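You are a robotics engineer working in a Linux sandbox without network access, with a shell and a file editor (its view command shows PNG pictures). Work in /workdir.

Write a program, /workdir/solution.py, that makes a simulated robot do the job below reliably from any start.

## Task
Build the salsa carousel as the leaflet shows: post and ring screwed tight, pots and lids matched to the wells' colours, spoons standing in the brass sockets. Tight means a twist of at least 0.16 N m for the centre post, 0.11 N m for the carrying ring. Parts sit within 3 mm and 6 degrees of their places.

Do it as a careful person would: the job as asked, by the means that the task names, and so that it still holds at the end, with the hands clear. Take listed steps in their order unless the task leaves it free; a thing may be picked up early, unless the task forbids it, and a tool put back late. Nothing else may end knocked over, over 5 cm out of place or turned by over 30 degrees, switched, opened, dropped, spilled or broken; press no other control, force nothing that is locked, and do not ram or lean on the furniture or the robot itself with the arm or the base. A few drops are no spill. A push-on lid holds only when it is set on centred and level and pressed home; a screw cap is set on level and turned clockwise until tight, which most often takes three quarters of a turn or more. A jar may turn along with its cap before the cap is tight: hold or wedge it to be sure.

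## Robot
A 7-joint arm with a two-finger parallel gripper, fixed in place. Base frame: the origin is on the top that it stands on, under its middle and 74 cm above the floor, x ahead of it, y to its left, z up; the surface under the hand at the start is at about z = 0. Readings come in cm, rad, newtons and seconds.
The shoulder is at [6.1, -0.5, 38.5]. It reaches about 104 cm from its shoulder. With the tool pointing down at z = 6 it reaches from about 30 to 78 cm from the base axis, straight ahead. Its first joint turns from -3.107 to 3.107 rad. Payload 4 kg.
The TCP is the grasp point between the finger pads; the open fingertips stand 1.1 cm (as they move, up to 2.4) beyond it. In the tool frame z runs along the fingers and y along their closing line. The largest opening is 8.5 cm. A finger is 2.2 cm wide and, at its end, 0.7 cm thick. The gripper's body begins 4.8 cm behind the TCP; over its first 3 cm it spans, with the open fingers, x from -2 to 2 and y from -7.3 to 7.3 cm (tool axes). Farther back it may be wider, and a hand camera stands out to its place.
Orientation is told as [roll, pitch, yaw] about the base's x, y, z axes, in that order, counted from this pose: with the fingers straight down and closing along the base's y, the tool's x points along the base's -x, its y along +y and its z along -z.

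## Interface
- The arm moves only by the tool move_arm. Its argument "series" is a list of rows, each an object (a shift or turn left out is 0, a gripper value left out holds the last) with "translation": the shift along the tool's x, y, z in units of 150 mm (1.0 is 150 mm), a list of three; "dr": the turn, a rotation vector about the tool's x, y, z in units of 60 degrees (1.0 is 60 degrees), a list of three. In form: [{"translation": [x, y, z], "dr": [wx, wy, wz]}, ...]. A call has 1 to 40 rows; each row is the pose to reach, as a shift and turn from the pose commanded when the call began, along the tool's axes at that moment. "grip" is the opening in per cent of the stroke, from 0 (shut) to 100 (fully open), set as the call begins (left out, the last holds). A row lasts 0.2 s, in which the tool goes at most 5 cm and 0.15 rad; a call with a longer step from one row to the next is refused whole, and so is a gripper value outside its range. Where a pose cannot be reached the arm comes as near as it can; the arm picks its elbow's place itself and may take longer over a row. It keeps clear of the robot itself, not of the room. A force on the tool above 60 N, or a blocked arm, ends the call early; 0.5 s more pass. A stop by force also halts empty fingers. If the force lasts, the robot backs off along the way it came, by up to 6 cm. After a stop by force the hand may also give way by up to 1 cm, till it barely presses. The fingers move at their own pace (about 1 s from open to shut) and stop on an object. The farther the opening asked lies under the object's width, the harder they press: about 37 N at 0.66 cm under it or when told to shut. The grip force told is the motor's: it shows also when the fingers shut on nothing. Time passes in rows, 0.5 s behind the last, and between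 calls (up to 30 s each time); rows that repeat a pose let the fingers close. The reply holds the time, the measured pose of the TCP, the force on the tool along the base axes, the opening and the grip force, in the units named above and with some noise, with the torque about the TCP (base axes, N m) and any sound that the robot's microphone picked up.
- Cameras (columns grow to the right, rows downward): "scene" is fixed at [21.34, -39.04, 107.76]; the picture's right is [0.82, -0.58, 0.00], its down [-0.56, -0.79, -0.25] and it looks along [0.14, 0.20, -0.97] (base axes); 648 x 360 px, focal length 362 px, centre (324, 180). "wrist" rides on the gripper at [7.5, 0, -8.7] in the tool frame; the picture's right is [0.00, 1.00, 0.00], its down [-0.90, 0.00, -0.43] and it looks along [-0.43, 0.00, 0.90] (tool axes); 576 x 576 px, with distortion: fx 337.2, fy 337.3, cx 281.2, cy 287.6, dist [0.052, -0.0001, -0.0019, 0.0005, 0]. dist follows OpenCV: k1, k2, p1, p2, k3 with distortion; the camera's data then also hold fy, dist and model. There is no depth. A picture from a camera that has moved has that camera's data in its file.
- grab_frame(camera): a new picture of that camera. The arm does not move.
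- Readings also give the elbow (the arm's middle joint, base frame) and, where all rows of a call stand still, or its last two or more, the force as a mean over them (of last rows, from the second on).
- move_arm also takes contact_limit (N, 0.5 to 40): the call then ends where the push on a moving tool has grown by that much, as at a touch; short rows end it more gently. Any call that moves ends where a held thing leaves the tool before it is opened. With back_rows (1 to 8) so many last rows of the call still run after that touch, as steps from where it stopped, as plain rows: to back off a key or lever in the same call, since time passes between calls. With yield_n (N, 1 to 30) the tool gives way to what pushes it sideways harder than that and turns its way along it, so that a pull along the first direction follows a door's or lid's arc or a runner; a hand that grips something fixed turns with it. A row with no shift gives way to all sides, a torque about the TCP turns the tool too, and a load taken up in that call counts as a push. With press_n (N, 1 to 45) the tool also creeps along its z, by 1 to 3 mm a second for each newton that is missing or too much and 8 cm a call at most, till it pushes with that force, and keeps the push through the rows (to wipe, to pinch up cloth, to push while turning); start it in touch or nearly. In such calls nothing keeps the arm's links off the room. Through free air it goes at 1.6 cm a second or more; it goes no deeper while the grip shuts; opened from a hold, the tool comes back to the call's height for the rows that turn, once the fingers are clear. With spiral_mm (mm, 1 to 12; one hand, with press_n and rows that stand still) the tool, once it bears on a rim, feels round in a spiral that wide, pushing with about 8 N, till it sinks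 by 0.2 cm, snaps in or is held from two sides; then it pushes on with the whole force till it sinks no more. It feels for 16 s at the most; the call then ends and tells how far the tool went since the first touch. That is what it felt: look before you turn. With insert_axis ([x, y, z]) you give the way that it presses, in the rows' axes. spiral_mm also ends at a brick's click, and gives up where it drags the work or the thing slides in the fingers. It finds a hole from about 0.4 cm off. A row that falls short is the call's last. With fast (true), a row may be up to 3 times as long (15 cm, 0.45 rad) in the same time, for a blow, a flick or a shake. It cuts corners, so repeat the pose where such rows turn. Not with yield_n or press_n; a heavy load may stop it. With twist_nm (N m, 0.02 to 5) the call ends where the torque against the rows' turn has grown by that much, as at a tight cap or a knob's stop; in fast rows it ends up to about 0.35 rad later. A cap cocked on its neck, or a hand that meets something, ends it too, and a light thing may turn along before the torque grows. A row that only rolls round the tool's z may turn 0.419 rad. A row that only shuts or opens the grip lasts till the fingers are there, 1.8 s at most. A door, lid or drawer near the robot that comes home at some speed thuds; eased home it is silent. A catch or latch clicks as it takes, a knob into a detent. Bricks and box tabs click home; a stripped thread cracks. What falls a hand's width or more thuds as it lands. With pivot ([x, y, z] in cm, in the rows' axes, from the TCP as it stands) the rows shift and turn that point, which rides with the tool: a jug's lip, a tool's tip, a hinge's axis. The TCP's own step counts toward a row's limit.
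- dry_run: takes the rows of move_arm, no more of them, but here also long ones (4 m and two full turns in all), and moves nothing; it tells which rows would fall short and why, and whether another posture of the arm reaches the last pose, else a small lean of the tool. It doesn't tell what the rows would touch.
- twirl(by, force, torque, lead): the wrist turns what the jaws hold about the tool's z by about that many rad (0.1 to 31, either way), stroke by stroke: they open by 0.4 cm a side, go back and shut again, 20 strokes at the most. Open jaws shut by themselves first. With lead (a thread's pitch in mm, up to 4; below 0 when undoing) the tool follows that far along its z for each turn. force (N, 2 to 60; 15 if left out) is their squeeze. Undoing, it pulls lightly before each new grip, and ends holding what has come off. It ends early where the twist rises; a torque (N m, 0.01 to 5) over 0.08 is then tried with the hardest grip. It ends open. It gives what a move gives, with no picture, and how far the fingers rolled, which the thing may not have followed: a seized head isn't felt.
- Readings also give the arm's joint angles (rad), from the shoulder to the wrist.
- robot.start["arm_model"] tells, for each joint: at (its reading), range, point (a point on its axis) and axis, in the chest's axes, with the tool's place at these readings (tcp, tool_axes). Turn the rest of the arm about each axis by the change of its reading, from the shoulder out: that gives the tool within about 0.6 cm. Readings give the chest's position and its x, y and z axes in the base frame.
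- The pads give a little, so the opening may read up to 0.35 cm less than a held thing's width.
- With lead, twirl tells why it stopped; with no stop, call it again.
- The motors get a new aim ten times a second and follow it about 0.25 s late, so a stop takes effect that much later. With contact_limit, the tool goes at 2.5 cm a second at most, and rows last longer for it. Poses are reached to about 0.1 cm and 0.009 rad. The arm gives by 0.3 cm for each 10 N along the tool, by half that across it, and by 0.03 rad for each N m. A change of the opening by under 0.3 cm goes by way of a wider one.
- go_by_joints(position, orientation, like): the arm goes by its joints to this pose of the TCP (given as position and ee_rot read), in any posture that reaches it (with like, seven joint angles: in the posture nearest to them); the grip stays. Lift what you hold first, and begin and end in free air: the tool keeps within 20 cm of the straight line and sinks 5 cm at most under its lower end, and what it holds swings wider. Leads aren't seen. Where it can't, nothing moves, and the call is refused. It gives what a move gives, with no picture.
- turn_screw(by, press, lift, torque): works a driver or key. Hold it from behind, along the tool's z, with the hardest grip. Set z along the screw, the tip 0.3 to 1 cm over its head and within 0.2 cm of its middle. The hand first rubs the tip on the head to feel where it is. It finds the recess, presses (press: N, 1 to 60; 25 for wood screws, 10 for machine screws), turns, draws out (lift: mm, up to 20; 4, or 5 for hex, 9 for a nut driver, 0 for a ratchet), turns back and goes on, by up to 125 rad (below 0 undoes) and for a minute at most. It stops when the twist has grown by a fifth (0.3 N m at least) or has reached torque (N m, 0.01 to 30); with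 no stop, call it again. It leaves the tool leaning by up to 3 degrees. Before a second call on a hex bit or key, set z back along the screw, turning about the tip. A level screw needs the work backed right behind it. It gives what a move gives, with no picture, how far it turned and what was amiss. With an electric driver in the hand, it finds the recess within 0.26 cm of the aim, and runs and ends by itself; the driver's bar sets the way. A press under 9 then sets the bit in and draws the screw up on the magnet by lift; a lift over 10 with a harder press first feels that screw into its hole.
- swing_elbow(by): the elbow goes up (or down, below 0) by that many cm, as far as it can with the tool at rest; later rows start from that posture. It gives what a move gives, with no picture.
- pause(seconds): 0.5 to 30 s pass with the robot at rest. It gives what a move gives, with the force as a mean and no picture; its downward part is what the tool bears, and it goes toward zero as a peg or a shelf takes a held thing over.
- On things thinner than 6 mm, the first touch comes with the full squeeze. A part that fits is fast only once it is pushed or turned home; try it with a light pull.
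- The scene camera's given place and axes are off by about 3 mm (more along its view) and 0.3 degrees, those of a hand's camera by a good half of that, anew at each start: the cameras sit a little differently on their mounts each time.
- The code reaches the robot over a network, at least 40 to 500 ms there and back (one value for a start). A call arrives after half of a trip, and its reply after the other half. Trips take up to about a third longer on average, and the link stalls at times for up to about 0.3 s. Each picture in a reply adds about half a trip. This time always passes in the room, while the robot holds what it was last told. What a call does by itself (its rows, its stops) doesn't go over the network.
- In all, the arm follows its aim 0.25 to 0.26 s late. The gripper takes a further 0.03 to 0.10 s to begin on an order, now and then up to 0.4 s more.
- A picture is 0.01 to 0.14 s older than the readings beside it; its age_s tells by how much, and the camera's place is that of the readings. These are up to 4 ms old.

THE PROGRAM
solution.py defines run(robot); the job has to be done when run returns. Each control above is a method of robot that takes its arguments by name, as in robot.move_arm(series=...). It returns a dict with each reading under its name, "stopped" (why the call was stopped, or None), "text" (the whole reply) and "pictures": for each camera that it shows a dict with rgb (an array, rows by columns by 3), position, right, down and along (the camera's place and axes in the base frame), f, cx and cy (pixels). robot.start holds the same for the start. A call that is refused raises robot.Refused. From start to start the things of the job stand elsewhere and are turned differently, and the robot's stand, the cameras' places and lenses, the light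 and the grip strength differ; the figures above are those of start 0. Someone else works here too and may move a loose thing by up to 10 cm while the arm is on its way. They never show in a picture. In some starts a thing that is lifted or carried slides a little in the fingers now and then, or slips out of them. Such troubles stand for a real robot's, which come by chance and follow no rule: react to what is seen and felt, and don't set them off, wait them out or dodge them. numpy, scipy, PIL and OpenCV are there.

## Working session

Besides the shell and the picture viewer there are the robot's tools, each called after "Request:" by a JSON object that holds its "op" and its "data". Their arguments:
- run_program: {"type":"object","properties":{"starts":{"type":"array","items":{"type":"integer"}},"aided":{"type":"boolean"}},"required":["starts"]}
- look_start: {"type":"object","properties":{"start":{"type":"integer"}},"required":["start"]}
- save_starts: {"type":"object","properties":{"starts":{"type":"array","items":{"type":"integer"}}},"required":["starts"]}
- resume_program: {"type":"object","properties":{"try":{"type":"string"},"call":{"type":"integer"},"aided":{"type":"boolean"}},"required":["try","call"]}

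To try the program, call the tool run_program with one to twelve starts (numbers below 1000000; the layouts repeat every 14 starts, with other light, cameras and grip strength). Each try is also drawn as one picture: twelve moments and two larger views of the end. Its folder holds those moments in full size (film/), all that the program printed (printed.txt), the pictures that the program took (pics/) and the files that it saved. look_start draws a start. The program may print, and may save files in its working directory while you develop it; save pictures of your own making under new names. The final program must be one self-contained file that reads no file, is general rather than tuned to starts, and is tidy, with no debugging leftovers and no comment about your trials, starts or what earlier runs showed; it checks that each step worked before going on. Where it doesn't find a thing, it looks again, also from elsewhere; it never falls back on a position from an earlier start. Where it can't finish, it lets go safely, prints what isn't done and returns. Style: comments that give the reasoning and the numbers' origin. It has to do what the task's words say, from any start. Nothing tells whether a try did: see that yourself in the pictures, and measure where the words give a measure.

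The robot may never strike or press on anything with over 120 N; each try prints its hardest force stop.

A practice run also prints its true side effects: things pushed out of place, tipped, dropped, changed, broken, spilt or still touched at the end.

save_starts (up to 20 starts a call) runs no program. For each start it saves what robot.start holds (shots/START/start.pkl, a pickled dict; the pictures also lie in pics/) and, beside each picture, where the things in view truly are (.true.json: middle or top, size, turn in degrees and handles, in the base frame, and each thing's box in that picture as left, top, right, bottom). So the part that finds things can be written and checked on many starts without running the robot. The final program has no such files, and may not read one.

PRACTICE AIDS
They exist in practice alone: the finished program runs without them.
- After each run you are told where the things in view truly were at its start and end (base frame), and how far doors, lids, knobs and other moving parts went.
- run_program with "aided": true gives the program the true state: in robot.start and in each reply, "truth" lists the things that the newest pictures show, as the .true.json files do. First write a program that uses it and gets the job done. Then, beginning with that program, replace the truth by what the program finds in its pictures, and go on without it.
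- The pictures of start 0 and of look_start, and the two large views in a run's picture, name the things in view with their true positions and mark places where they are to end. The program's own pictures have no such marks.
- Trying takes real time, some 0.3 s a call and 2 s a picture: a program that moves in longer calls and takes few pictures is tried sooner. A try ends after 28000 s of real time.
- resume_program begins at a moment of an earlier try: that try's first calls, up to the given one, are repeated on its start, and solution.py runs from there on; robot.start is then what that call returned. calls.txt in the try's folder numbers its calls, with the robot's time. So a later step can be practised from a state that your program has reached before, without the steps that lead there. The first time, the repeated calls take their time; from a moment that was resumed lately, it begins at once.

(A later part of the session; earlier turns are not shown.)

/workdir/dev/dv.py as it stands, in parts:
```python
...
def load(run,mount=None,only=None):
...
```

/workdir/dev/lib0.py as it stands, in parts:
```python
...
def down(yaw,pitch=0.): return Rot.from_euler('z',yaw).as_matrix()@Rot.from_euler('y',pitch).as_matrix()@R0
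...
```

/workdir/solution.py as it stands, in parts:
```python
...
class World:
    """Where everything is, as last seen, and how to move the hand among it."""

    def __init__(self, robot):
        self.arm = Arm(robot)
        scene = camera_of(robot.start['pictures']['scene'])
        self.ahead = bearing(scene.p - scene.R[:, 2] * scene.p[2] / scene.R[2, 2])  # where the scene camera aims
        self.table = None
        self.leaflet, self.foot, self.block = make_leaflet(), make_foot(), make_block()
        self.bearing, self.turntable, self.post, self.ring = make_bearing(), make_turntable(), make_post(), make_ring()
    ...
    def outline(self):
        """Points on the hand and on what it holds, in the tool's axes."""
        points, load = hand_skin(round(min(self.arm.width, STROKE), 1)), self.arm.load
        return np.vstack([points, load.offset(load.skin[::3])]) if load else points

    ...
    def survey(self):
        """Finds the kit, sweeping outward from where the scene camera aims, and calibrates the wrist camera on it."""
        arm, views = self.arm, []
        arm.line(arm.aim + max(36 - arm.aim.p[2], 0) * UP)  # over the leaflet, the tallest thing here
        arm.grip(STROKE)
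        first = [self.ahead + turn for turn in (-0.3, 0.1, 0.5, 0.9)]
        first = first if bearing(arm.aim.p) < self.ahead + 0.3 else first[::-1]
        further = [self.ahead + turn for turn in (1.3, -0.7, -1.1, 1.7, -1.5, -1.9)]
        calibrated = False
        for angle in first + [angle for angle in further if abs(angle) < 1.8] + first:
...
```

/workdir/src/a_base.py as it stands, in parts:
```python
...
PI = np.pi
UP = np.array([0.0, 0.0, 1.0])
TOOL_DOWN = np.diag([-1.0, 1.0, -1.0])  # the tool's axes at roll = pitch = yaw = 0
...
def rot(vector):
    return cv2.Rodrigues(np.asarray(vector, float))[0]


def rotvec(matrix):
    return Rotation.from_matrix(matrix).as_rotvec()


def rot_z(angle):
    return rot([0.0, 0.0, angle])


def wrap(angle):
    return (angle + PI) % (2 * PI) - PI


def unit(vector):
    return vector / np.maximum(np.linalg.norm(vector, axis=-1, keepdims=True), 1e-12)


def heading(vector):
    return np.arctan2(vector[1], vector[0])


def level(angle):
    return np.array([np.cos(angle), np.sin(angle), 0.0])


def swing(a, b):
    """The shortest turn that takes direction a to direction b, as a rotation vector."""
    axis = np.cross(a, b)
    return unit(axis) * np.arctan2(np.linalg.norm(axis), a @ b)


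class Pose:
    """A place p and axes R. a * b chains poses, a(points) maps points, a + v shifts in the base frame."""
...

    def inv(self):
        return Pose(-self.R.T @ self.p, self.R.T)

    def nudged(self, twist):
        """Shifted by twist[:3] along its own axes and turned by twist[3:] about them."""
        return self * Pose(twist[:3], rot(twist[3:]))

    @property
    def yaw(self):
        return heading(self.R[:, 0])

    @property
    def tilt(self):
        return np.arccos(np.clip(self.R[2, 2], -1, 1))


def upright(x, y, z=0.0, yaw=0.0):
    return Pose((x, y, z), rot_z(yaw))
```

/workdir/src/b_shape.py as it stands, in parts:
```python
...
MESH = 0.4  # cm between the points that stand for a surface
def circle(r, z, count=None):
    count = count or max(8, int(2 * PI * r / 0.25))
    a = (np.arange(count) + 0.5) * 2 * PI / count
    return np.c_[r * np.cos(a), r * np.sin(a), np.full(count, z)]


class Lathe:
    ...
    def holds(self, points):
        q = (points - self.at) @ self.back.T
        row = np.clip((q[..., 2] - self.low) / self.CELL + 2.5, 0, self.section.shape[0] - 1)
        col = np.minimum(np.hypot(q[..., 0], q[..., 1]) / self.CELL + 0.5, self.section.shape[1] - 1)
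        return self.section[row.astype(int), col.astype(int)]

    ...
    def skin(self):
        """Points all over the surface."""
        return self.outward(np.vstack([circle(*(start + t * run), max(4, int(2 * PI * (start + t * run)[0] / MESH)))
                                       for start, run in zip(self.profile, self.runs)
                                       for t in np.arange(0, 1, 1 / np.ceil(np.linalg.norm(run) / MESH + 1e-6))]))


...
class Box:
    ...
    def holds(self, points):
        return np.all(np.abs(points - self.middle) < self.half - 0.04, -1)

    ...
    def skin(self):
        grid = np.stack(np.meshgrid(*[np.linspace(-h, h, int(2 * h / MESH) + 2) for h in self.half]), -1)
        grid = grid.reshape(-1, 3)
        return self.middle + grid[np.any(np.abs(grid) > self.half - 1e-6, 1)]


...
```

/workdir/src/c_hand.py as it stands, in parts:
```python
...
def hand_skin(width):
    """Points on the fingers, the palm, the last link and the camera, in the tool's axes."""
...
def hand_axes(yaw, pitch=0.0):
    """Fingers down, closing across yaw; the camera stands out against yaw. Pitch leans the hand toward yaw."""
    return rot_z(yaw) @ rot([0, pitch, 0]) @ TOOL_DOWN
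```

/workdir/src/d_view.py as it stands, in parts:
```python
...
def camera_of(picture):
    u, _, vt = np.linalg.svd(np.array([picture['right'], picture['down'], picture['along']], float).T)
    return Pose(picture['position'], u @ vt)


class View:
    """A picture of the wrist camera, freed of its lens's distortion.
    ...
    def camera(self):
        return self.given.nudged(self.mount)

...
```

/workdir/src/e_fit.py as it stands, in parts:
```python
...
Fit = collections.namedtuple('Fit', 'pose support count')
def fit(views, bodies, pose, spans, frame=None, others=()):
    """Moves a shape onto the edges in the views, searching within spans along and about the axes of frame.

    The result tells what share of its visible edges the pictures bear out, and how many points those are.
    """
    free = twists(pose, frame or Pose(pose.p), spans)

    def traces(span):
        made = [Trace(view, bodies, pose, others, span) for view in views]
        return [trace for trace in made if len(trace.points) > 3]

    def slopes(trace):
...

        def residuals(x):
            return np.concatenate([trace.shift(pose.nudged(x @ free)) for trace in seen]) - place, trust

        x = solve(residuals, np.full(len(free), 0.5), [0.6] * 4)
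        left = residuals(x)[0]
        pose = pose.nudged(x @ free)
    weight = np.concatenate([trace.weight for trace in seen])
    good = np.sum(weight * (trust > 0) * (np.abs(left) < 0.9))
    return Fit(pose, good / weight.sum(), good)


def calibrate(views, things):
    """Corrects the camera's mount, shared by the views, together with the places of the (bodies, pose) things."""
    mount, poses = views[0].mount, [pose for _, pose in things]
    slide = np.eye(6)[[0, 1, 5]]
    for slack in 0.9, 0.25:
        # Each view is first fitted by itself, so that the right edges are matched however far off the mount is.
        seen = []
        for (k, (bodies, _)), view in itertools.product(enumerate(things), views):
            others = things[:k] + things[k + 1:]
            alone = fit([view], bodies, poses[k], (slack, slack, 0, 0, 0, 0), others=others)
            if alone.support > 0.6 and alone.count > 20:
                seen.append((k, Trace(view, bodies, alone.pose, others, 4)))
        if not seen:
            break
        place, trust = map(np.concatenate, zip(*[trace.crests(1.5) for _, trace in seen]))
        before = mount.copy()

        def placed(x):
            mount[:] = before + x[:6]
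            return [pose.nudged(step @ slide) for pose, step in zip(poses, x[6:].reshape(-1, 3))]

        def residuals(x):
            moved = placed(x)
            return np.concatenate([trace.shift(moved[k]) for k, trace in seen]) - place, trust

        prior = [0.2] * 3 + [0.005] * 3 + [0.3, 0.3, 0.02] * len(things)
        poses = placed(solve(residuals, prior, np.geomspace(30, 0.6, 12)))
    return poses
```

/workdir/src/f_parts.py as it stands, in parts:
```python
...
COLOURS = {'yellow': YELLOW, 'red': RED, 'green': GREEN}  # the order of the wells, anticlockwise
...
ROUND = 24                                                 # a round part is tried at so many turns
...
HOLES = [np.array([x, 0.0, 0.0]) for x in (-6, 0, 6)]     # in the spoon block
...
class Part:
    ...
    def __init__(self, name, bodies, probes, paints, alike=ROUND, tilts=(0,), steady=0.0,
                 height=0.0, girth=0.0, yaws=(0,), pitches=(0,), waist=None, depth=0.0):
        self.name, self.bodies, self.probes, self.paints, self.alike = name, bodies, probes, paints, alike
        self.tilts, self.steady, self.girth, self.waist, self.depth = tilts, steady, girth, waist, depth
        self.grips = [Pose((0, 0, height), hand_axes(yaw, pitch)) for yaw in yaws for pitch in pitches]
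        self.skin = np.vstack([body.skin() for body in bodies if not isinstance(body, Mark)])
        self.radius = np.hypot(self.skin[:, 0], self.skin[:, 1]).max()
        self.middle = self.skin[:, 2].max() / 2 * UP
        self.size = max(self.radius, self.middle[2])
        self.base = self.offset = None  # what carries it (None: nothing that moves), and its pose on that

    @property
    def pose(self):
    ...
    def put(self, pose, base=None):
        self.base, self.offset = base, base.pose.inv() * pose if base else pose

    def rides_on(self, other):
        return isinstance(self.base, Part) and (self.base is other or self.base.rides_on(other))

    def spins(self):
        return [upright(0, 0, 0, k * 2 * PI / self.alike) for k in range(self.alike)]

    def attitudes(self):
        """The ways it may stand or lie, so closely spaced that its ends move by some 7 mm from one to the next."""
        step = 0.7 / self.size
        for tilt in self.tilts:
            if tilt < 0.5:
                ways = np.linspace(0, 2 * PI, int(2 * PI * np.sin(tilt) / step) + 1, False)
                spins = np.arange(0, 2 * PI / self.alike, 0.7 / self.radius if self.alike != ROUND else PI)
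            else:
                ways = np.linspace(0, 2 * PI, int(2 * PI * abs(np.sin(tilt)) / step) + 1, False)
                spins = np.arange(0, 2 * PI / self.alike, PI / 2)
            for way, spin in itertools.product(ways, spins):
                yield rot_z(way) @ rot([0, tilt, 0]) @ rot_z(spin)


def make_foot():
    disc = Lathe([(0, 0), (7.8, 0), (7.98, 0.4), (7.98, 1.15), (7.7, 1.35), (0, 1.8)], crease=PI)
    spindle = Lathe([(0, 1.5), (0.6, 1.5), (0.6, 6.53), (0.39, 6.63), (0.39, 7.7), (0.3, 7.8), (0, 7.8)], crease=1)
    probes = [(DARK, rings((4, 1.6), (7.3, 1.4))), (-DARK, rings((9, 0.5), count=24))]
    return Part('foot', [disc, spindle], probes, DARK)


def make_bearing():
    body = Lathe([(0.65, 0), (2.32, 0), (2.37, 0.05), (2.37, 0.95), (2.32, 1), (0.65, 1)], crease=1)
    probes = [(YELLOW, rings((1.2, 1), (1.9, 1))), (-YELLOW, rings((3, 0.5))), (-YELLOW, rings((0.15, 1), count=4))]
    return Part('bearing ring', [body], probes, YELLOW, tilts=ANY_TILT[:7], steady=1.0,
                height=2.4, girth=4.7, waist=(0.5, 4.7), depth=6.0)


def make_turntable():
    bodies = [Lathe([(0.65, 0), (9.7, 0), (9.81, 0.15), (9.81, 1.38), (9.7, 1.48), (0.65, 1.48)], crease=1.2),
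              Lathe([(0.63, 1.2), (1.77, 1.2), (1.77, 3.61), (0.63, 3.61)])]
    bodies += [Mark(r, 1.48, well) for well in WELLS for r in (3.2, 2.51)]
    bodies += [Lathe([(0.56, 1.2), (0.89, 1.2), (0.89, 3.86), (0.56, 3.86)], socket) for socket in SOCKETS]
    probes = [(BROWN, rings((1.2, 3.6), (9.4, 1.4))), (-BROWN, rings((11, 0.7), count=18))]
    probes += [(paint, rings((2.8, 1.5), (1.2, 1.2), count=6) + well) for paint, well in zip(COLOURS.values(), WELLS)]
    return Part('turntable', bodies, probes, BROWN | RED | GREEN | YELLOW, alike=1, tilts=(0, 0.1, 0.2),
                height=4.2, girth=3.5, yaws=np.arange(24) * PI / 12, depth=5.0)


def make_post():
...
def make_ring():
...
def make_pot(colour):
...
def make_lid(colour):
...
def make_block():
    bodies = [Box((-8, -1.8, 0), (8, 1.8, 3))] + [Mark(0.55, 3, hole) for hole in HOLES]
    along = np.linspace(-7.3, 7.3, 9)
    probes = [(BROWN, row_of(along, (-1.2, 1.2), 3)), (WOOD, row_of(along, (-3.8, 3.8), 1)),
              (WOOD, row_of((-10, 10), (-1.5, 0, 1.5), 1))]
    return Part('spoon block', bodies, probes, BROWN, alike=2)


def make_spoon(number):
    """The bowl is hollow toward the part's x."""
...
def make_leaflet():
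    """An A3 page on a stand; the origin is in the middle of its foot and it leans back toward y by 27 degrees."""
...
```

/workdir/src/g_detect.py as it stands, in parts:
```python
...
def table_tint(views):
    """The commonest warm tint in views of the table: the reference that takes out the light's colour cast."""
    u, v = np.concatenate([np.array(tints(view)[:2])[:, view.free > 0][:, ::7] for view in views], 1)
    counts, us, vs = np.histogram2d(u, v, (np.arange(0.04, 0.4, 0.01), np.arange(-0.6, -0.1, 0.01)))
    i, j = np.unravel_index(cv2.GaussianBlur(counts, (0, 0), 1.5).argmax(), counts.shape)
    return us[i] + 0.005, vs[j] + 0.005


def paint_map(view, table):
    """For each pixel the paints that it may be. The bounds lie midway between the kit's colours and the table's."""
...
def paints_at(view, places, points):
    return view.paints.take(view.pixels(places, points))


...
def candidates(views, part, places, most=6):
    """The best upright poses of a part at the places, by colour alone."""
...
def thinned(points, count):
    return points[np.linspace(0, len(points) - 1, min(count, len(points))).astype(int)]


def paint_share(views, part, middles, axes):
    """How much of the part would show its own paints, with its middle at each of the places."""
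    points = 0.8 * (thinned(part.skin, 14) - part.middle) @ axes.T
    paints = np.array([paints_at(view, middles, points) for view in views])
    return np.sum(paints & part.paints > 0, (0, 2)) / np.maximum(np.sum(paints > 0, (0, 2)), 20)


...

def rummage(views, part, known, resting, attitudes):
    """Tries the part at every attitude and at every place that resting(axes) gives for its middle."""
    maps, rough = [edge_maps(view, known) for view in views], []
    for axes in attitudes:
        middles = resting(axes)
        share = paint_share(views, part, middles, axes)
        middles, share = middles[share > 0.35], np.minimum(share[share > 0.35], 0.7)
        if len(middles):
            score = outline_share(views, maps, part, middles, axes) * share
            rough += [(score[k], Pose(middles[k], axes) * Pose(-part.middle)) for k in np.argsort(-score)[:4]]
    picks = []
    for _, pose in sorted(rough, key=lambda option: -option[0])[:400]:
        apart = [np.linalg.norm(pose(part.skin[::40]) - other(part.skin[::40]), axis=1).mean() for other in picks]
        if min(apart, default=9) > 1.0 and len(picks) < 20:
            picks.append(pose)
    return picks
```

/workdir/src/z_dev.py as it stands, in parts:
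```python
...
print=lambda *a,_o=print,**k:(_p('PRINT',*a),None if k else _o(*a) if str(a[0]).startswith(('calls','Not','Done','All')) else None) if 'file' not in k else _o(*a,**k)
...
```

```bash
cd /workdir && python - <<'E'
import re
def sub(f,a,b,n=1):
    s=open(f).read(); assert s.count(a)>=1,(f,a); open(f,'w').write(s.replace(a,b) if n==0 else s.replace(a,b,n))
sub('src/a_base.py','''    @property
    def yaw(self):''','''    def toward(self, other, share):
        return Pose(self.p + share * (other.p - self.p), self.R @ rot(share * rotvec(self.R.T @ other.R)))

    def distance(self, other):
        return np.linalg.norm(other.p - self.p)

    def angle(self, other):
        return np.arccos(np.clip((np.sum(self.R * other.R) - 1) / 2, -1, 1))

    @property
    def yaw(self):''')
sub('src/a_base.py','''def upright(x, y, z=0.0, yaw=0.0):
    return Pose((x, y, z), rot_z(yaw))
''','''def upright(x, y, z=0.0, yaw=0.0):
    return Pose((x, y, z), rot_z(yaw))


def spin(angle):
    return Pose(R=rot_z(angle))


def flat(point):
    return point * (1, 1, 0)


def best(options):
    """The option whose first item, its worth, is highest."""
    return max(options, key=lambda option: option[0])
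''')
sub('src/e_fit.py','''    good = np.sum(weight * (trust > 0) * (np.abs(left) < 0.9))
    return Fit(pose, good / weight.sum(), good)''','''    return Fit(pose, np.average((trust > 0) & (np.abs(left) < 0.9), weights=weight), weight.sum())''')
sub('src/e_fit.py','''The result tells what share of its visible edges the pictures bear out, and how many points those are.''','''The result tells what share of its visible edges the pictures bear out, and how many points of them are in view.''')
sub('src/e_fit.py','alone.count > 20','alone.count > 25')
sub('src/f_parts.py','''        self.base = self.offset = None  # what carries it (None: nothing that moves), and its pose on that
''','''        self.base = self.offset = None  # what carries it (None: nothing that moves), and its pose on that
        self.last = None                # where it was before it got lost
''')
sub('src/f_parts.py','''    def rides_on(self, other):''','''    def lose(self):
        self.last, self.base, self.offset = self.pose or self.last, None, None

    def rides_on(self, other):''')
sub('src/f_parts.py','return [upright(0, 0, 0, k * 2 * PI / self.alike) for k in range(self.alike)]','return [spin(k * 2 * PI / self.alike) for k in range(self.alike)]')
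s=open('src/f_parts.py').read()
a=s.index('        step = 0.7 / self.size'); b=s.index('def make_foot')
s=s[:a]+'''        for tilt in self.tilts:
            ways = np.linspace(0, 2 * PI, int(2 * PI * abs(np.sin(tilt)) * self.size / 0.7) + 1, False)
            turns = (0, PI / 2) if tilt else np.arange(0, 2 * PI / self.alike, 0.7 / self.radius)
            for way, turn in itertools.product(ways, (0,) if self.alike == ROUND else turns):
                yield rot_z(way) @ rot([0, tilt, 0]) @ rot_z(turn)


'''+s[b:]
s=s.replace('alike=1, tilts=(0, 0.1, 0.2),','alike=1, tilts=np.arange(12) * 0.07,')
open('src/f_parts.py','w').write(s)
E
cat > src/h_arm.py <<'E'


# ---------------------------------------------------------------- the arm

# From the arm's model: its first axis, the shoulder, the links' lengths, and the wrist in the tool's axes.
BASE_AXIS, SHOULDER = np.array([6.0, 0.0, 0.0]), np.array([6.1, -0.5, 38.5])
UPPER_ARM, FOREARM, WRIST = 42.08, 31.44, np.array([0.0, 0.0, -30.95])
STROKE = 8.5


class Trouble(Exception):
    """Something has not worked; the text says what."""


def bearing(point):
    return heading(point - BASE_AXIS)


def backed(tool, distance):
    return tool * Pose(-distance * UP)


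def wrist_angles(pose):
    """The tool's lean and its twist, both counted from the bearing of the TCP. The last joint is at twist - pi."""
    axes = rot_z(-bearing(pose.p)) @ pose.R
    lean = swing(-UP, axes[:, 2])
    return lean, heading((rot(-lean) @ axes @ TOOL_DOWN)[:, 0]) % (2 * PI)


def ease(pose):
    """How far from its limits the arm is at this pose, in cm or sixths of a rad; below 0 it should not go there.

    The elbow's range keeps the wrist 25.2 to 72.8 cm from the shoulder. The wrist's joints end at 3.05, 2.04 and
    3.05 rad and need some to spare, since the elbow's swivel adds to them. Stretched out, the wrist may flip over.
    """
    reach = pose(WRIST) - SHOULDER
    span = np.linalg.norm(reach)
    inner = np.arccos(np.clip((span ** 2 + FOREARM ** 2 - UPPER_ARM ** 2) / (2 * span * FOREARM), -1, 1))
    axes = (rot_z(heading(reach)) @ rot([0, np.arccos(reach[2] / span) + inner, 0])).T @ pose.R
    roll, bend, last = heading(axes[:, 2]), np.arccos(np.clip(axes[2, 2], -1, 1)), heading(axes[2])
    return min(span - 25.7, 72 - span, 6 * min(2.0 - abs(roll), 1.9 - bend, 3 * (bend - 0.15), 2.65 - abs(last)))


def lengths(path, step, turn):
    """The way gone at each pose of a path, counted in steps of so many cm or turns of so many rad."""
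    return np.cumsum([0] + [max(a.distance(b) / step, a.angle(b) / turn, 1e-6) for a, b in zip(path, path[1:])])


def legs(path, step):
    """Cuts a path into the rows of calls that start and end gently and turn by less than half a turn each."""
    gone = lengths(path, step, 0.14)
    calls = int(gone[-1] / 20) + 1
    t = np.linspace(0, 1, int(1.25 * gone[-1] / calls) + 2)[1:]
    for call in range(calls):
        places = np.interp((call + (t + t * t * (3 - 2 * t)) / 2) * gone[-1] / calls, gone, range(len(path)))
        before = np.minimum(places.astype(int), len(path) - 2)
        yield [path[k].toward(path[k + 1], place - k) for k, place in zip(before, places)]


class Arm:
    """Keeps track of the commanded pose (aim), from which the rows count, and of the measured one (pose)."""

    def __init__(self, robot):
        self.robot = robot
        self.load, self.load_width = None, 0.0  # the part in the fingers
        self.mount = np.zeros(6)
        self.read(robot.start)
        self.aim = self.pose
        self.camera = self.pose.inv() * camera_of(robot.start['pictures']['wrist'])

    def read(self, reply):
        self.reply, self.width, self.joints = reply, reply['gripper_width'], reply['joint angles']
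        self.pose = Pose(reply['position'], Rotation.from_euler('xyz', reply['ee_rot']).as_matrix() @ TOOL_DOWN)

    def call(self, control, **arguments):
        try:
            self.read(getattr(self.robot, control)(**arguments))
        except self.robot.Refused as refusal:
            raise Trouble('the robot refused a move: %s' % refusal) from refusal

    def look(self):
        picture = self.robot.grab_frame(camera='wrist')['pictures']['wrist']
        self.pose = camera_of(picture) * self.camera.inv()
        return View(picture, self.pose, self.width, self.mount)

    def rows(self, poses, touching=False, **options):
        """One call through the poses; tells whether it ran to its end."""
        start, steps = self.aim, [self.aim.inv() * pose for pose in poses]
        series = [{'translation': (step.p / 15).tolist(), 'dr': (rotvec(step.R) * 3 / PI).tolist()} for step in steps]
        self.call('move_arm', series=series, **options)
        self.aim, stop = poses[-1], self.reply['stopped'] or ''
        miss = self.pose.p - self.aim.p
        short = 'out of reach' in self.reply['text'] or np.linalg.norm(miss) > 0.8 or self.pose.angle(self.aim) > 0.1
        if "row's line" in stop:
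            way = unit(self.aim.p - start.p)
            self.aim = self.aim + way * (miss @ way)
        elif stop or short:
            self.aim = self.pose
        elif 'press_n' in options:
            self.aim = self.aim + self.aim.R[:, 2] * (miss @ self.aim.R[:, 2])
        elif not touching:
            # In free air the arm scatters about its aim, so a part of each miss is the book-keeping's own error.
            self.aim = self.aim.toward(self.pose, 0.3)
        self.check_load()
        return not (stop or short)

    def check_load(self):
        if self.load and self.width < self.load_width - 0.25:
            self.call('pause', seconds=1.0)  # empty fingers take that long to meet
            self.load_width = self.width
            if self.width < 0.15:
                self.load.lose()
                self.load = None
                raise Trouble('it slipped out of the fingers')

    def line(self, goal, step=3.0, **options):
        return all(self.rows(leg, **options) for leg in legs([self.aim, goal], step))

    def shift(self, way, **options):
        return self.line(self.aim + way, **options)

    def rise_to(self, height):
        if self.aim.p[2] < height - 0.1:
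            self.shift((height - self.aim.p[2]) * UP)

    def settle(self, goal):
        """Goes to goal, and once more if the arm's scatter has left it over 0.6 mm off."""
        for _ in range(2):
            if self.pose.distance(goal) > 0.06 or self.pose.angle(goal) > 0.008:
                self.line(goal)

    def arc(self, goal):
        """A path from the aim to goal round the base, turning the wrist the way that avoids its last joint's end."""
        ends = []
        for pose in self.aim, goal:
            lean, twist = wrist_angles(pose)
            ends.append(np.r_[np.linalg.norm(flat(pose.p - BASE_AXIS)), bearing(pose.p), pose.p[2], twist, lean])
        ends[0][3] += 2 * PI * np.round((self.joints[6] + PI - ends[0][3]) / (2 * PI))
        return [Pose(BASE_AXIS + r * level(angle) + z * UP, rot_z(angle) @ rot(lean) @ hand_axes(twist))
                for r, angle, z, twist, *lean in np.linspace(*ends, 50)]

    def follow(self, path):
        for leg in legs([self.aim] + path, 3.5 if self.load else 4.2):
            if not self.rows(leg) and (self.pose.distance(leg[-1]) > 1.5 or self.pose.angle(leg[-1]) > 0.2):
                raise Trouble('the arm did not get through')

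    def raise_elbow(self):
        """The elbow drifts sideways as the hand turns, and that uses up the wrist's range."""
        axis = unit(self.pose(WRIST) - SHOULDER)
        out = np.cross(axis, np.cross(self.reply['elbow'] - SHOULDER, axis))
        sag = np.linalg.norm(out) * np.hypot(*axis[:2]) - out[2]
        if sag > 2.5:
            self.call('swing_elbow', by=float(sag))

    def untangle(self):
        """Brings a wrist that has flipped over back to the usual posture, high over everything on the table."""
        if abs(self.joints[4]) > 2.2 or self.joints[5] < 0:
            self.rise_to(40)
            angle = float(bearing(self.aim.p))
            self.call('go_by_joints', position=(BASE_AXIS + 45 * level(angle) + 40 * UP).tolist(),
                      orientation=[0, 0, wrap(angle + PI)], like=[angle, 0.5, 0, 1.5, 0, 1.1, 0])
            self.aim = self.pose

    def grip(self, width):
        self.rows([self.aim], touching=True, grip=float(np.clip(100 * width / STROKE, 0, 100)))

    def twist(self, readings):
        """The torque about the vertical, as a mean: single readings scatter by 0.025 N m."""
        torques = [self.reply['wrist_torque'][2]]
        while len(torques) < readings:
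            self.call('pause', seconds=0.5)
            torques.append(self.reply['wrist_torque'][2])
        return np.mean(torques)


# ---------------------------------------------------------------- the room

PLATE = Box((-8.8, -12.8, 6), (12.5, 22.2, 9.7))  # the robot's mounting plate, which overhangs the table
MAST = np.array([-2.0, 17.0, 0.0])                # a mast stands on it here


class Room:
    """The height of everything known, on a grid, widened by each of several gaps."""

    CELL, CORNER, SHAPE = 0.25, np.array([-40.0, -90.0]), (560, 720)
    GAPS = (0.25, 0.5, 0.75, 1.0, 1.5, 2.0)

    def __init__(self, parts):
        points = np.vstack([PLATE.skin()] + [circle(r, 60) + MAST for r in np.arange(0.2, 6, MESH)]
                           + [part.pose(part.skin) for part in parts if part.pose])
        top = np.zeros(self.SHAPE, np.float32)
        np.maximum.at(top, self.cells(points), points[:, 2])
        self.tops = {gap: cv2.dilate(top, self.disc(gap)) for gap in self.GAPS}
        self.ground = cv2.erode(self.tops[0.25], self.disc(0.5))  # what bears a thing: the heights, a little narrowed

    def disc(self, radius):
        return cv2.getStructuringElement(cv2.MORPH_ELLIPSE, (2 * int(radius / self.CELL) + 1,) * 2)

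    def cells(self, points):
        index = np.clip((points[..., :2] - self.CORNER) / self.CELL, 0, np.array(self.SHAPE) - 1).astype(int)
        return index[..., 0], index[..., 1]

    def rise(self, points, gap=2.0):
        """How far the points have to rise to clear everything within gap of them."""
        return np.max(self.tops[gap][self.cells(points)] - points[..., 2], -1)

    def gap(self, points):
        """The sideways room round the points, which they also keep on their way down; below 0, how deep they hit."""
        result = min(-self.rise(points, 0.25), 0)
        for gap in self.GAPS:
            if self.rise(points, gap) > -0.1:
                break
            result = gap
        return result

    def resting(self, part, places, axes):
        """Where the part's middle is if it rests at the places: on the table, or on top of what stands there."""
        points = (part.skin - part.middle) @ axes.T
        points = np.vstack([points[points[:, 2].argmin()], thinned(points[points[:, 2] < 0.2], 40)])
        table = -points[0, 2]
        heights = np.max(self.ground[self.cells(places[:, None] + points)] - points[:, 2], 1)
        raised = (heights > table + 0.3) & (heights < table + 12)
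        return np.vstack([(places + table * UP)[self.ground[self.cells(places)] == 0],
                          (places + np.outer(heights, UP))[raised]])
E
cat > dev/t9.py <<'E'
from dv import *
m=pickle.load(open('/workdir/shots/0/start.pkl','rb'))['arm_model']
def fk(q):
    T=Pose()
    for a,p,ax,x in zip(m['at'],m['point'],m['axis'],q):
        R=rot(np.array(ax)*(x-a)); T=T*Pose(np.array(p)-R@p,R)
    return T*Pose(m['tcp'],np.array(m['tool_axes']).T)+(0,0,38.5)
def wj(pose):
    reach = pose(WRIST) - SHOULDER
    span = np.linalg.norm(reach)
    inner = np.arccos(np.clip((span ** 2 + FOREARM ** 2 - UPPER_ARM ** 2) / (2 * span * FOREARM), -1, 1))
    axes = (rot_z(heading(reach)) @ rot([0, np.arccos(reach[2] / span) + inner, 0])).T @ pose.R
    return np.array([heading(axes[:, 2]), np.arccos(np.clip(axes[2, 2], -1, 1)), heading(axes[2]),span])
if __name__=='__main__':
  rs=np.random.RandomState(0)
  for k in range(4):
    q=np.array([rs.uniform(-1,1),rs.uniform(.2,1),0,rs.uniform(1,2.2),rs.uniform(-2,2),rs.uniform(.2,1.5),rs.uniform(-3,3)])
    P=fk(q); print(q[4:].round(2),wj(P).round(2))
  for r in (24,28,34,42,50,60,70):
    print(r,[(z,p,wj(Pose(BASE_AXIS+r*level(0.5)+z*UP,hand_axes(0.5+PI,p)))[[1,3]].round(2).tolist()) for z,p in ((3,0),(8,0),(20,0),(34,0.35),(8,0.2),(8,-0.2))])
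E
cd dev && python t9.py
```

```text
[0.18 0.75 0.88] [-0.18  0.75  0.86 48.5 ]
[-0.47  1.23  0.17] [ 0.48  1.22  0.17 35.87]
[-1.65  0.23  2.  ] [ 1.66  0.22  2.   63.18]
[1.2  0.8  1.68] [-1.18  0.8   1.69 35.62]
24 [(3, 0, [0.3, 24.58]), (8, 0, [0.11, 24.16]), (20, 0, [0.45, 27.18]), (34, 0.35, [0.72, 28.06]), (8, 0.2, [0.63, 18.01]), (8, -0.2, [0.27, 30.31])]
28 [(3, 0, [0.14, 28.52]), (8, 0, [0.02, 28.16]), (20, 0, [0.5, 30.79]), (34, 0.35, [0.67, 30.19]), (8, 0.2, [0.42, 22.01]), (8, -0.2, [0.38, 34.3])]
34 [(3, 0, [0.06, 34.46]), (8, 0, [0.19, 34.16]), (20, 0, [0.59, 36.35]), (34, 0.35, [0.63, 34.03]), (8, 0.2, [0.2, 28.01]), (8, -0.2, [0.53, 40.3])]
42 [(3, 0, [0.28, 42.4]), (8, 0, [0.4, 42.16]), (20, 0, [0.72, 43.95]), (34, 0.35, [0.64, 39.99]), (8, 0.2, [0.02, 36.01]), (8, -0.2, [0.73, 48.3])]
50 [(3, 0, [0.5, 50.36]), (8, 0, [0.59, 50.16]), (20, 0, [0.86, 51.68]), (34, 0.35, [0.7, 46.56]), (8, 0.2, [0.23, 44.01]), (8, -0.2, [0.94, 56.3])]
60 [(3, 0, [0.78, 60.33]), (8, 0, [0.86, 60.16]), (20, 0, [1.09, 61.43]), (34, 0.35, [0.82, 55.3]), (8, 0.2, [0.48, 54.01]), (8, -0.2, [1.25, 66.3])]
70 [(3, 0, [1.16, 70.3]), (8, 0, [1.22, 70.16]), (20, 0, [1.46, 71.25]), (34, 0.35, [1.02, 64.41]), (8, 0.2, [0.77, 64.01]), (8, -0.2, [1.77, 76.3])]
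```

```bash
cd /workdir && python - <<'E'
s=open('src/h_arm.py').read()
a=s.index('def ease(pose):'); b=s.index('def lengths(')
s=s[:a]+'''def ease(pose):
    """How far from its limits the arm is at this pose, in cm or sixths of a rad; below 0 it should not go there.

    The elbow's range keeps the wrist 25.2 to 72.8 cm from the shoulder. The wrist's joints end at 3.05, 2.04 and
    3.05 rad and need some to spare, since the elbow's swivel adds to them.
    """
    reach = pose(WRIST) - SHOULDER
    span, twist = np.linalg.norm(reach), wrist_angles(pose)[1]
    spare = [twist - 0.5, 2 * PI - 0.5 - twist]
    if pose.tilt < PI - 0.42:
        # A hand that leans far can bend the wrist to its end, or flip it over: work out its joints, elbow up.
        inner = np.arccos(np.clip((span ** 2 + FOREARM ** 2 - UPPER_ARM ** 2) / (2 * span * FOREARM), -1, 1))
        axes = (rot_z(heading(reach)) @ rot([0, np.arccos(reach[2] / span) + inner, 0])).T @ pose.R
        roll, bend, last = heading(axes[:, 2]), np.arccos(np.clip(axes[2, 2], -1, 1)), heading(axes[2])
        spare += [2.0 - abs(roll), bend - 0.3, 1.9 - bend, 2.6 - abs(last)]
    return min(span - 25.7, 72 - span, 6 * min(spare))


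'''+s[b:]
s=s.replace("if abs(self.joints[4]) > 2.2 or self.joints[5] < 0:","if abs(self.joints[4]) > 2.2 or self.joints[5] < -0.3:")
open('src/h_arm.py','w').write(s)

s=open('src/g_detect.py').read()
s+='''

def overlap(part, pose, things):
    """How much of the part's core would lie inside the (bodies, pose) things."""
    core = pose(part.middle + 0.8 * (thinned(part.skin, 60) - part.middle))
    return np.mean(np.any([body.holds(place.inv()(core)) for bodies, place in things for body in bodies], 0))


def fit_freely(views, part, pose, others):
    """Fits a part that may have shifted or tilted any way by a few mm."""
    tilt = 0.5 / part.size
    turn = 0 if part.alike == ROUND else min(0.8 / part.radius, 0.3)
    return fit(views, part.bodies, pose, (0.4, 0.4, 0.5, tilt, tilt, turn), pose * Pose(part.middle), others)


def fit_any_turn(views, part, pose, others):
    """Fits a part that may have turned about its own axis. Colours tell apart what looks alike in outline."""
    count, options = max(8, int(2 * PI * part.radius / 1.7)), []
    for k in range(count // part.alike):
        turned = pose * spin(k * 2 * PI / count)
        found = fit(views, part.bodies, turned, (0.4, 0.4, 0, 0, 0, PI / count), turned, others)
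        hits = [np.mean(paints_at(view, found.pose.p[None], points @ found.pose.R.T) & paint > 0)
                for view in views for paint, points in part.probes if paint > 0]
        options.append((found.support + sum(hits) / max(len(hits), 1), found))
    return best(options)[1]
'''
open('src/g_detect.py','w').write(s)
E
cat > src/j_world.py <<'E'


# ---------------------------------------------------------------- keeping track of the things

def grid(centre, span, step):
    """Places on the table round centre, as far as the arm can work there."""
    ticks = np.arange(-span, span + 0.1, step)
    places = np.stack(np.meshgrid(centre[0] + ticks, centre[1] + ticks, [0.0]), -1).reshape(-1, 3)
    out = np.linalg.norm(places - BASE_AXIS, axis=1)
    return places[(out > 18) & (out < 85) & (np.linalg.norm(places - flat(centre), axis=1) < span)]


class World:
    """Where everything is, as last seen, and how to move the hand among it."""

    def __init__(self, robot):
        self.arm = Arm(robot)
        scene = camera_of(robot.start['pictures']['scene'])
        self.ahead = bearing(scene.p - scene.R[:, 2] * scene.p[2] / scene.R[2, 2])  # where the scene camera aims
        self.tint = None   # the table's, in this light
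        self.bench = None  # an outline within which there surely is table
        self.leaflet, self.foot, self.block = make_leaflet(), make_foot(), make_block()
        self.bearing, self.turntable, self.post, self.ring = make_bearing(), make_turntable(), make_post(), make_ring()
        self.pots = [make_pot(colour) for colour in COLOURS]
        self.lids = [make_lid(colour) for colour in COLOURS]
        self.spoons = [make_spoon(k + 1) for k in range(3)]
        self.small = [*self.pots, *self.lids, self.bearing, self.ring, self.post]
        # From large to small: what is found rules out its own patch of the table for the rest.
        self.laid_out = [self.foot, self.turntable, self.block, *self.small]
        self.kit = self.laid_out + self.spoons

    # Moving

    def room(self, *without):
        return Room([part for part in [self.leaflet] + self.kit if part not in without and part is not self.arm.load])

    def hand(self, width=None):
        return hand_skin(round(min(self.arm.width if width is None else width, STROKE), 1))

    def overhang(self, point):
        """How far the point is outside the bench; below 0, how far inside."""
        return -cv2.pointPolygonTest(self.bench, (float(point[0]), float(point[1])), True)

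    def raised(self, room, path):
        """The path, raised where it comes near something. A held part is kept low, so that it can't fall far."""
        hand, load, heights = self.hand(), self.arm.load, []
        gone = lengths([Pose(flat(pose.p), pose.R) for pose in path], 1, 1 / 8)
        for pose, way in zip(path, gone):
            gap = 1.0 if min(way, gone[-1] - way) < 4 else 2.0  # the arm is slow and exact near the ends
            points = pose(hand)
            # A held part may slide 3 cm. An empty hand passes over the 12 cm spoons, wherever they have been put.
            rise = room.rise(pose(load.offset(load.skin[::3])), gap) + 3 if load else 12.5 - points[:, 2].min()
            heights.append(pose.p[2] + max(rise, room.rise(points, gap) + 1.5, 0))
        # Up 2 cm early and down 2 cm late, on ramps.
        heights = np.max(heights - np.maximum(np.abs(np.subtract.outer(gone, gone)) - 2, 0), 1)
        return [Pose(flat(pose.p) + z * UP, pose.R) for pose, z in zip(path, heights)]

    def route(self, goal):
        """The way to goal; with a load, the one that keeps it lowest and over the table."""
        room, arc = self.room(), self.arm.arc(goal)
        if not self.arm.load:
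            return self.raised(room, arc)
        side, options = np.cross(UP, unit(flat(goal.p - arc[0].p))), []
        for bulge, late in [(0, 1)] + list(itertools.product((6, -6, 12, -12, 18, -18), (1, 2))):
            swerve = bulge * np.sin(PI * np.linspace(0, 1, len(arc)) ** late)
            path = self.raised(room, [pose + out * side for pose, out in zip(arc, swerve)])
            heights = [pose.p[2] for pose in path]
            strain = max(0, *(-ease(pose) for pose in path[2:-2:2]))
            risk = max(0, *(self.overhang(pose.p) - 3 for pose in path))
            options.append((-max(heights) - np.mean(heights) - 0.15 * abs(bulge) - 30 * strain - 2 * risk, path))
        return best(options)[1]

    def go(self, goal):
        """Takes the hand to goal: straight up, over or round what is in the way, and straight down."""
        arm = self.arm
        if np.linalg.norm(flat(goal.p - arm.aim.p)) > 0.4 or arm.aim.angle(goal) > 0.08:
            if not arm.load:
                arm.untangle()
            path = self.route(goal)
            arm.rise_to(path[0].p[2])
            if not arm.load:
                arm.raise_elbow()
            arm.follow(path)
        if arm.aim.distance(goal) > 0.3 or arm.aim.angle(goal) > 0.02:
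            arm.follow([goal])

    def viewpoint(self, point, height, twist):
        """A pose from which the camera sees point, with the wrist as near that twist as may be."""
        room, options = self.room(), []
        for turn, pitch, higher in itertools.product(np.arange(0.8, 5.5, 0.2), (0, 0.2, 0.4), (0, 6, 12)):
            # The camera looks 0.44 rad toward the fingers; the point is put a little to their free side.
            axes = hand_axes(bearing(point) + turn, pitch)
            sight = axes @ np.array([-np.sin(0.3), 0, np.cos(0.3)])
            eye = point + sight * (height + higher + 8.7 - point[2]) / sight[2]
            pose = Pose(eye - axes @ self.arm.camera.p, axes)
            if ease(pose) > 0.5 and room.rise(pose(self.hand())) < -1.5:
                options.append((-abs(turn - twist) - pitch - 0.2 * higher, pose))
        return best(options)[1] if options else self.lookout(bearing(point))

    def lookout(self, angle):
        """From here, leaning by 0.35 rad, the camera looks nearly straight down and sees the arm's whole reach."""
        return Pose(BASE_AXIS + 42 * level(angle) + 34 * UP, hand_axes(angle + PI, 0.35))

    # Seeing

    def look(self, pose=None):
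        if pose:
            self.go(pose)
        view = self.arm.look()
        view.paints = paint_map(view, self.tint or table_tint([view]))
        return view

    def look_round(self, point, height=24):
        twists = (1.0, 2.4, 3.9, 5.3) if self.arm.joints[6] < 0 else (5.3, 3.9, 2.4, 1.0)
        return [self.look(self.viewpoint(point, height, twist)) for twist in twists]

    def others(self, part):
        return [(other.bodies, other.pose) for other in self.kit if other.pose and other is not part]

    def fit_resting(self, views, part, pose):
        """Fits a part that may have slid or turned a little on what it rests on."""
        turn = min(0.8 / part.size, 0.3) if part.alike != ROUND or pose.tilt > 0.1 else 0
        return fit(views, part.bodies, pose, (0.6, 0.6, 0, 0, 0, turn), Pose(pose(part.middle)), self.others(part))

    def mounted(self):
        return self.turntable.base is self.foot

    def shift_to(self, part, pose):
        """Notes a new pose. The foot is out of sight under the mounted turntable, so it goes by that."""
        if part is self.turntable and self.mounted():
            self.foot.put(upright(*pose.p[:2]))
        part.put(pose, part.base)

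    def confirm(self, part, views):
        """Measures a part anew, or what it is seated on. What isn't where it was counts as lost."""
        if part.rides_on(self.foot) or part is self.foot:
            measured = [self.turntable if self.mounted() else self.foot]
        else:
            measured = [part.base or part]
        for thing in measured + [part] * (part in self.spoons and part.base is not None):
            found = self.fit_resting(views, thing, thing.pose)
            if found.count < 12:
                continue
            # A spoon's hollow may face any way, and the turntable spins freely.
            if thing in self.spoons or thing is self.turntable and found.support < 0.75:
                found = fit_any_turn(views, thing, thing.pose, self.others(thing))
            if found.support < 0.45:
                (self.foot if thing is self.turntable and self.mounted() else thing).lose()
                raise Trouble('the %s is not where it was' % thing.name)
            self.shift_to(thing, found.pose)

    # Finding

    def free_places(self, part):
        """A grid of the places where the part could stand: not in another, nor behind the leaflet."""
        places = grid(BASE_AXIS, 85, 0.25 if part.radius < 2.2 else 0.5 if part.radius < 12 else 0.7)
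        for other in [self.leaflet] + self.laid_out:
            if other.pose:
                local = other.pose.inv()(places)[:, :2]
                if other in (self.leaflet, self.block):
                    inside = np.all((local > other.skin.min(0)[:2] - 0.5) & (local < other.skin.max(0)[:2] + 0.5), 1)
                else:
                    inside = np.linalg.norm(local, axis=1) < other.radius
                places = places[~inside]
        return places

    def find(self, part, views):
        """Searches the views, by its colours, for a part that stands on the table."""
        options = []
        for score, pose in candidates(views, part, self.free_places(part)):
            found = Fit(pose, 1, 0) if part is self.leaflet else self.fit_resting(views, part, pose)
            if found.support > 0.5 and score > (0.85 if part is self.leaflet else 0.5):
                options.append((score * found.support, found.pose))
        if options:
            part.put(best(options)[1])
        return bool(options)

    def calibrate(self, views, parts):
        for part, pose in zip(parts, calibrate(views, [(part.bodies, part.pose) for part in parts])):
            part.put(pose)

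    def survey(self):
        """Finds the kit, sweeping outward from where the scene camera aims, and calibrates the wrist camera on it."""
        self.arm.rise_to(36)  # over the leaflet, the tallest thing here
        self.arm.grip(STROKE)
        first = [self.ahead + turn for turn in (-0.3, 0.1, 0.5, 0.9)]
        first = first if bearing(self.arm.aim.p) < self.ahead + 0.3 else first[::-1]
        further = [self.ahead + turn for turn in (1.3, 1.7, -0.7, -1.1, -1.5, -1.9)]
        views, close = [self.look(self.lookout(angle)) for angle in first], []
        self.tint = table_tint(views)
        for angle in [angle for angle in further if abs(angle) < 1.8] + first:
            if all([part.pose or self.find(part, views) for part in (self.leaflet, self.foot)]):
                if not close:
                    # Seen from all round and from near and far, the foot tells how the camera really sits.
                    close = [self.look(self.viewpoint(self.foot.pose.p + 2 * UP, height, twist))
                             for height, twist in ((26, 0.9), (15, PI), (22, 5.3))]
                    self.calibrate(views + close, [self.foot])
                if all([part.pose or self.find(part, views + close) for part in self.laid_out]):
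                    break
            views.append(self.look(self.lookout(angle)))
        if not close:
            raise Trouble('the leaflet or the foot is not to be seen')
        found = [part for part in self.laid_out if part.pose]
        self.calibrate(views + close, found)
        # The table's edges aren't looked for, but there is table between the robot and the things that stand on it.
        self.bench = cv2.convexHull(np.float32(np.vstack([[0, 0]] + [part.pose(part.skin)[:, :2] for part in found])))
        for spoon, hole in zip(self.spoons, HOLES):
            spoon.base, spoon.offset = self.block, upright(*hole[:2], 0.6, PI / 2)

    def search(self, part, views, centre, span, guesses=(), floor=0.0):
        """How well the views show the part, standing or lying, anywhere round centre; and its pose there."""
        room, known, places = self.room(), self.others(part), grid(centre, span, 0.35 if span < 20 else 0.5)
        picks = rummage(views, part, known, lambda axes: room.resting(part, places, axes) + floor * UP)
        fits = [fit_freely(views, part, pose, known) for pose in picks + list(guesses)]
        fits = [found for found in fits if found.count > 30 and overlap(part, found.pose, known) < 0.25]
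        if not fits:
            return 0.0, None

        def worth(found):
            # The light shades a part, so it need not show its paints all over.
            paint = paint_share(views, part, found.pose(part.middle)[None], found.pose.R)[0]
            return found.support * min(paint / 0.7, 1)

        found = max(fits, key=worth)
        if part.alike != ROUND:
            found = fit_freely(views, part, fit_any_turn(views, part, found.pose, known).pose, known)
        if found.pose.tilt < 0.08 and abs(found.pose.p[2] - floor) < 0.3:
            found = self.fit_resting(views, part, upright(*found.pose.p[:2], floor, found.pose.yaw))
        return worth(found), found.pose

    def leads(self, part, last, floor):
        """Where to look closely for a part: where it was last, then at what wider and wider views suggest."""
        if last:
            yield last
            yield self.search(part, self.look_round(flat(last.p), 38), last.p, 30, floor=floor)[1]
        views = [self.look(self.lookout(self.ahead + turn)) for turn in np.arange(-1.1, 1.4, 0.3)
                 if abs(self.ahead + turn) < 1.9]
        yield self.search(part, views, BASE_AXIS, 85, floor=floor)[1]

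    def locate(self, part, guesses=()):
        """Finds a part that has been moved or has fallen. The foot is found by the turntable once that covers it."""
        sought = self.turntable if part is self.foot and self.mounted() else part
        floor = sought.offset.p[2] if sought is not part else 0.0
        for lead in filter(None, self.leads(sought, part.last, floor)):
            worth, pose = self.search(sought, self.look_round(flat(lead.p)), lead.p, 14, guesses, floor)
            if worth > 0.6:
                if part is self.block and part.last and pose.angle(part.last) > PI / 2:
                    pose = pose * spin(PI)  # its ends look alike, but its holes aren't all still full
                return self.shift_to(sought, pose)
        raise Trouble('the %s is not to be seen' % part.name)
E
python - <<'E'
s=open('/workdir/src/g_detect.py').read()
s=s.replace('def rummage(views, part, known, resting, attitudes):','def rummage(views, part, known, resting):').replace('    for axes in attitudes:\n','    for axes in part.attitudes():\n')
open('/workdir/src/g_detect.py','w').write(s)
E
```

```text
(no output)
```

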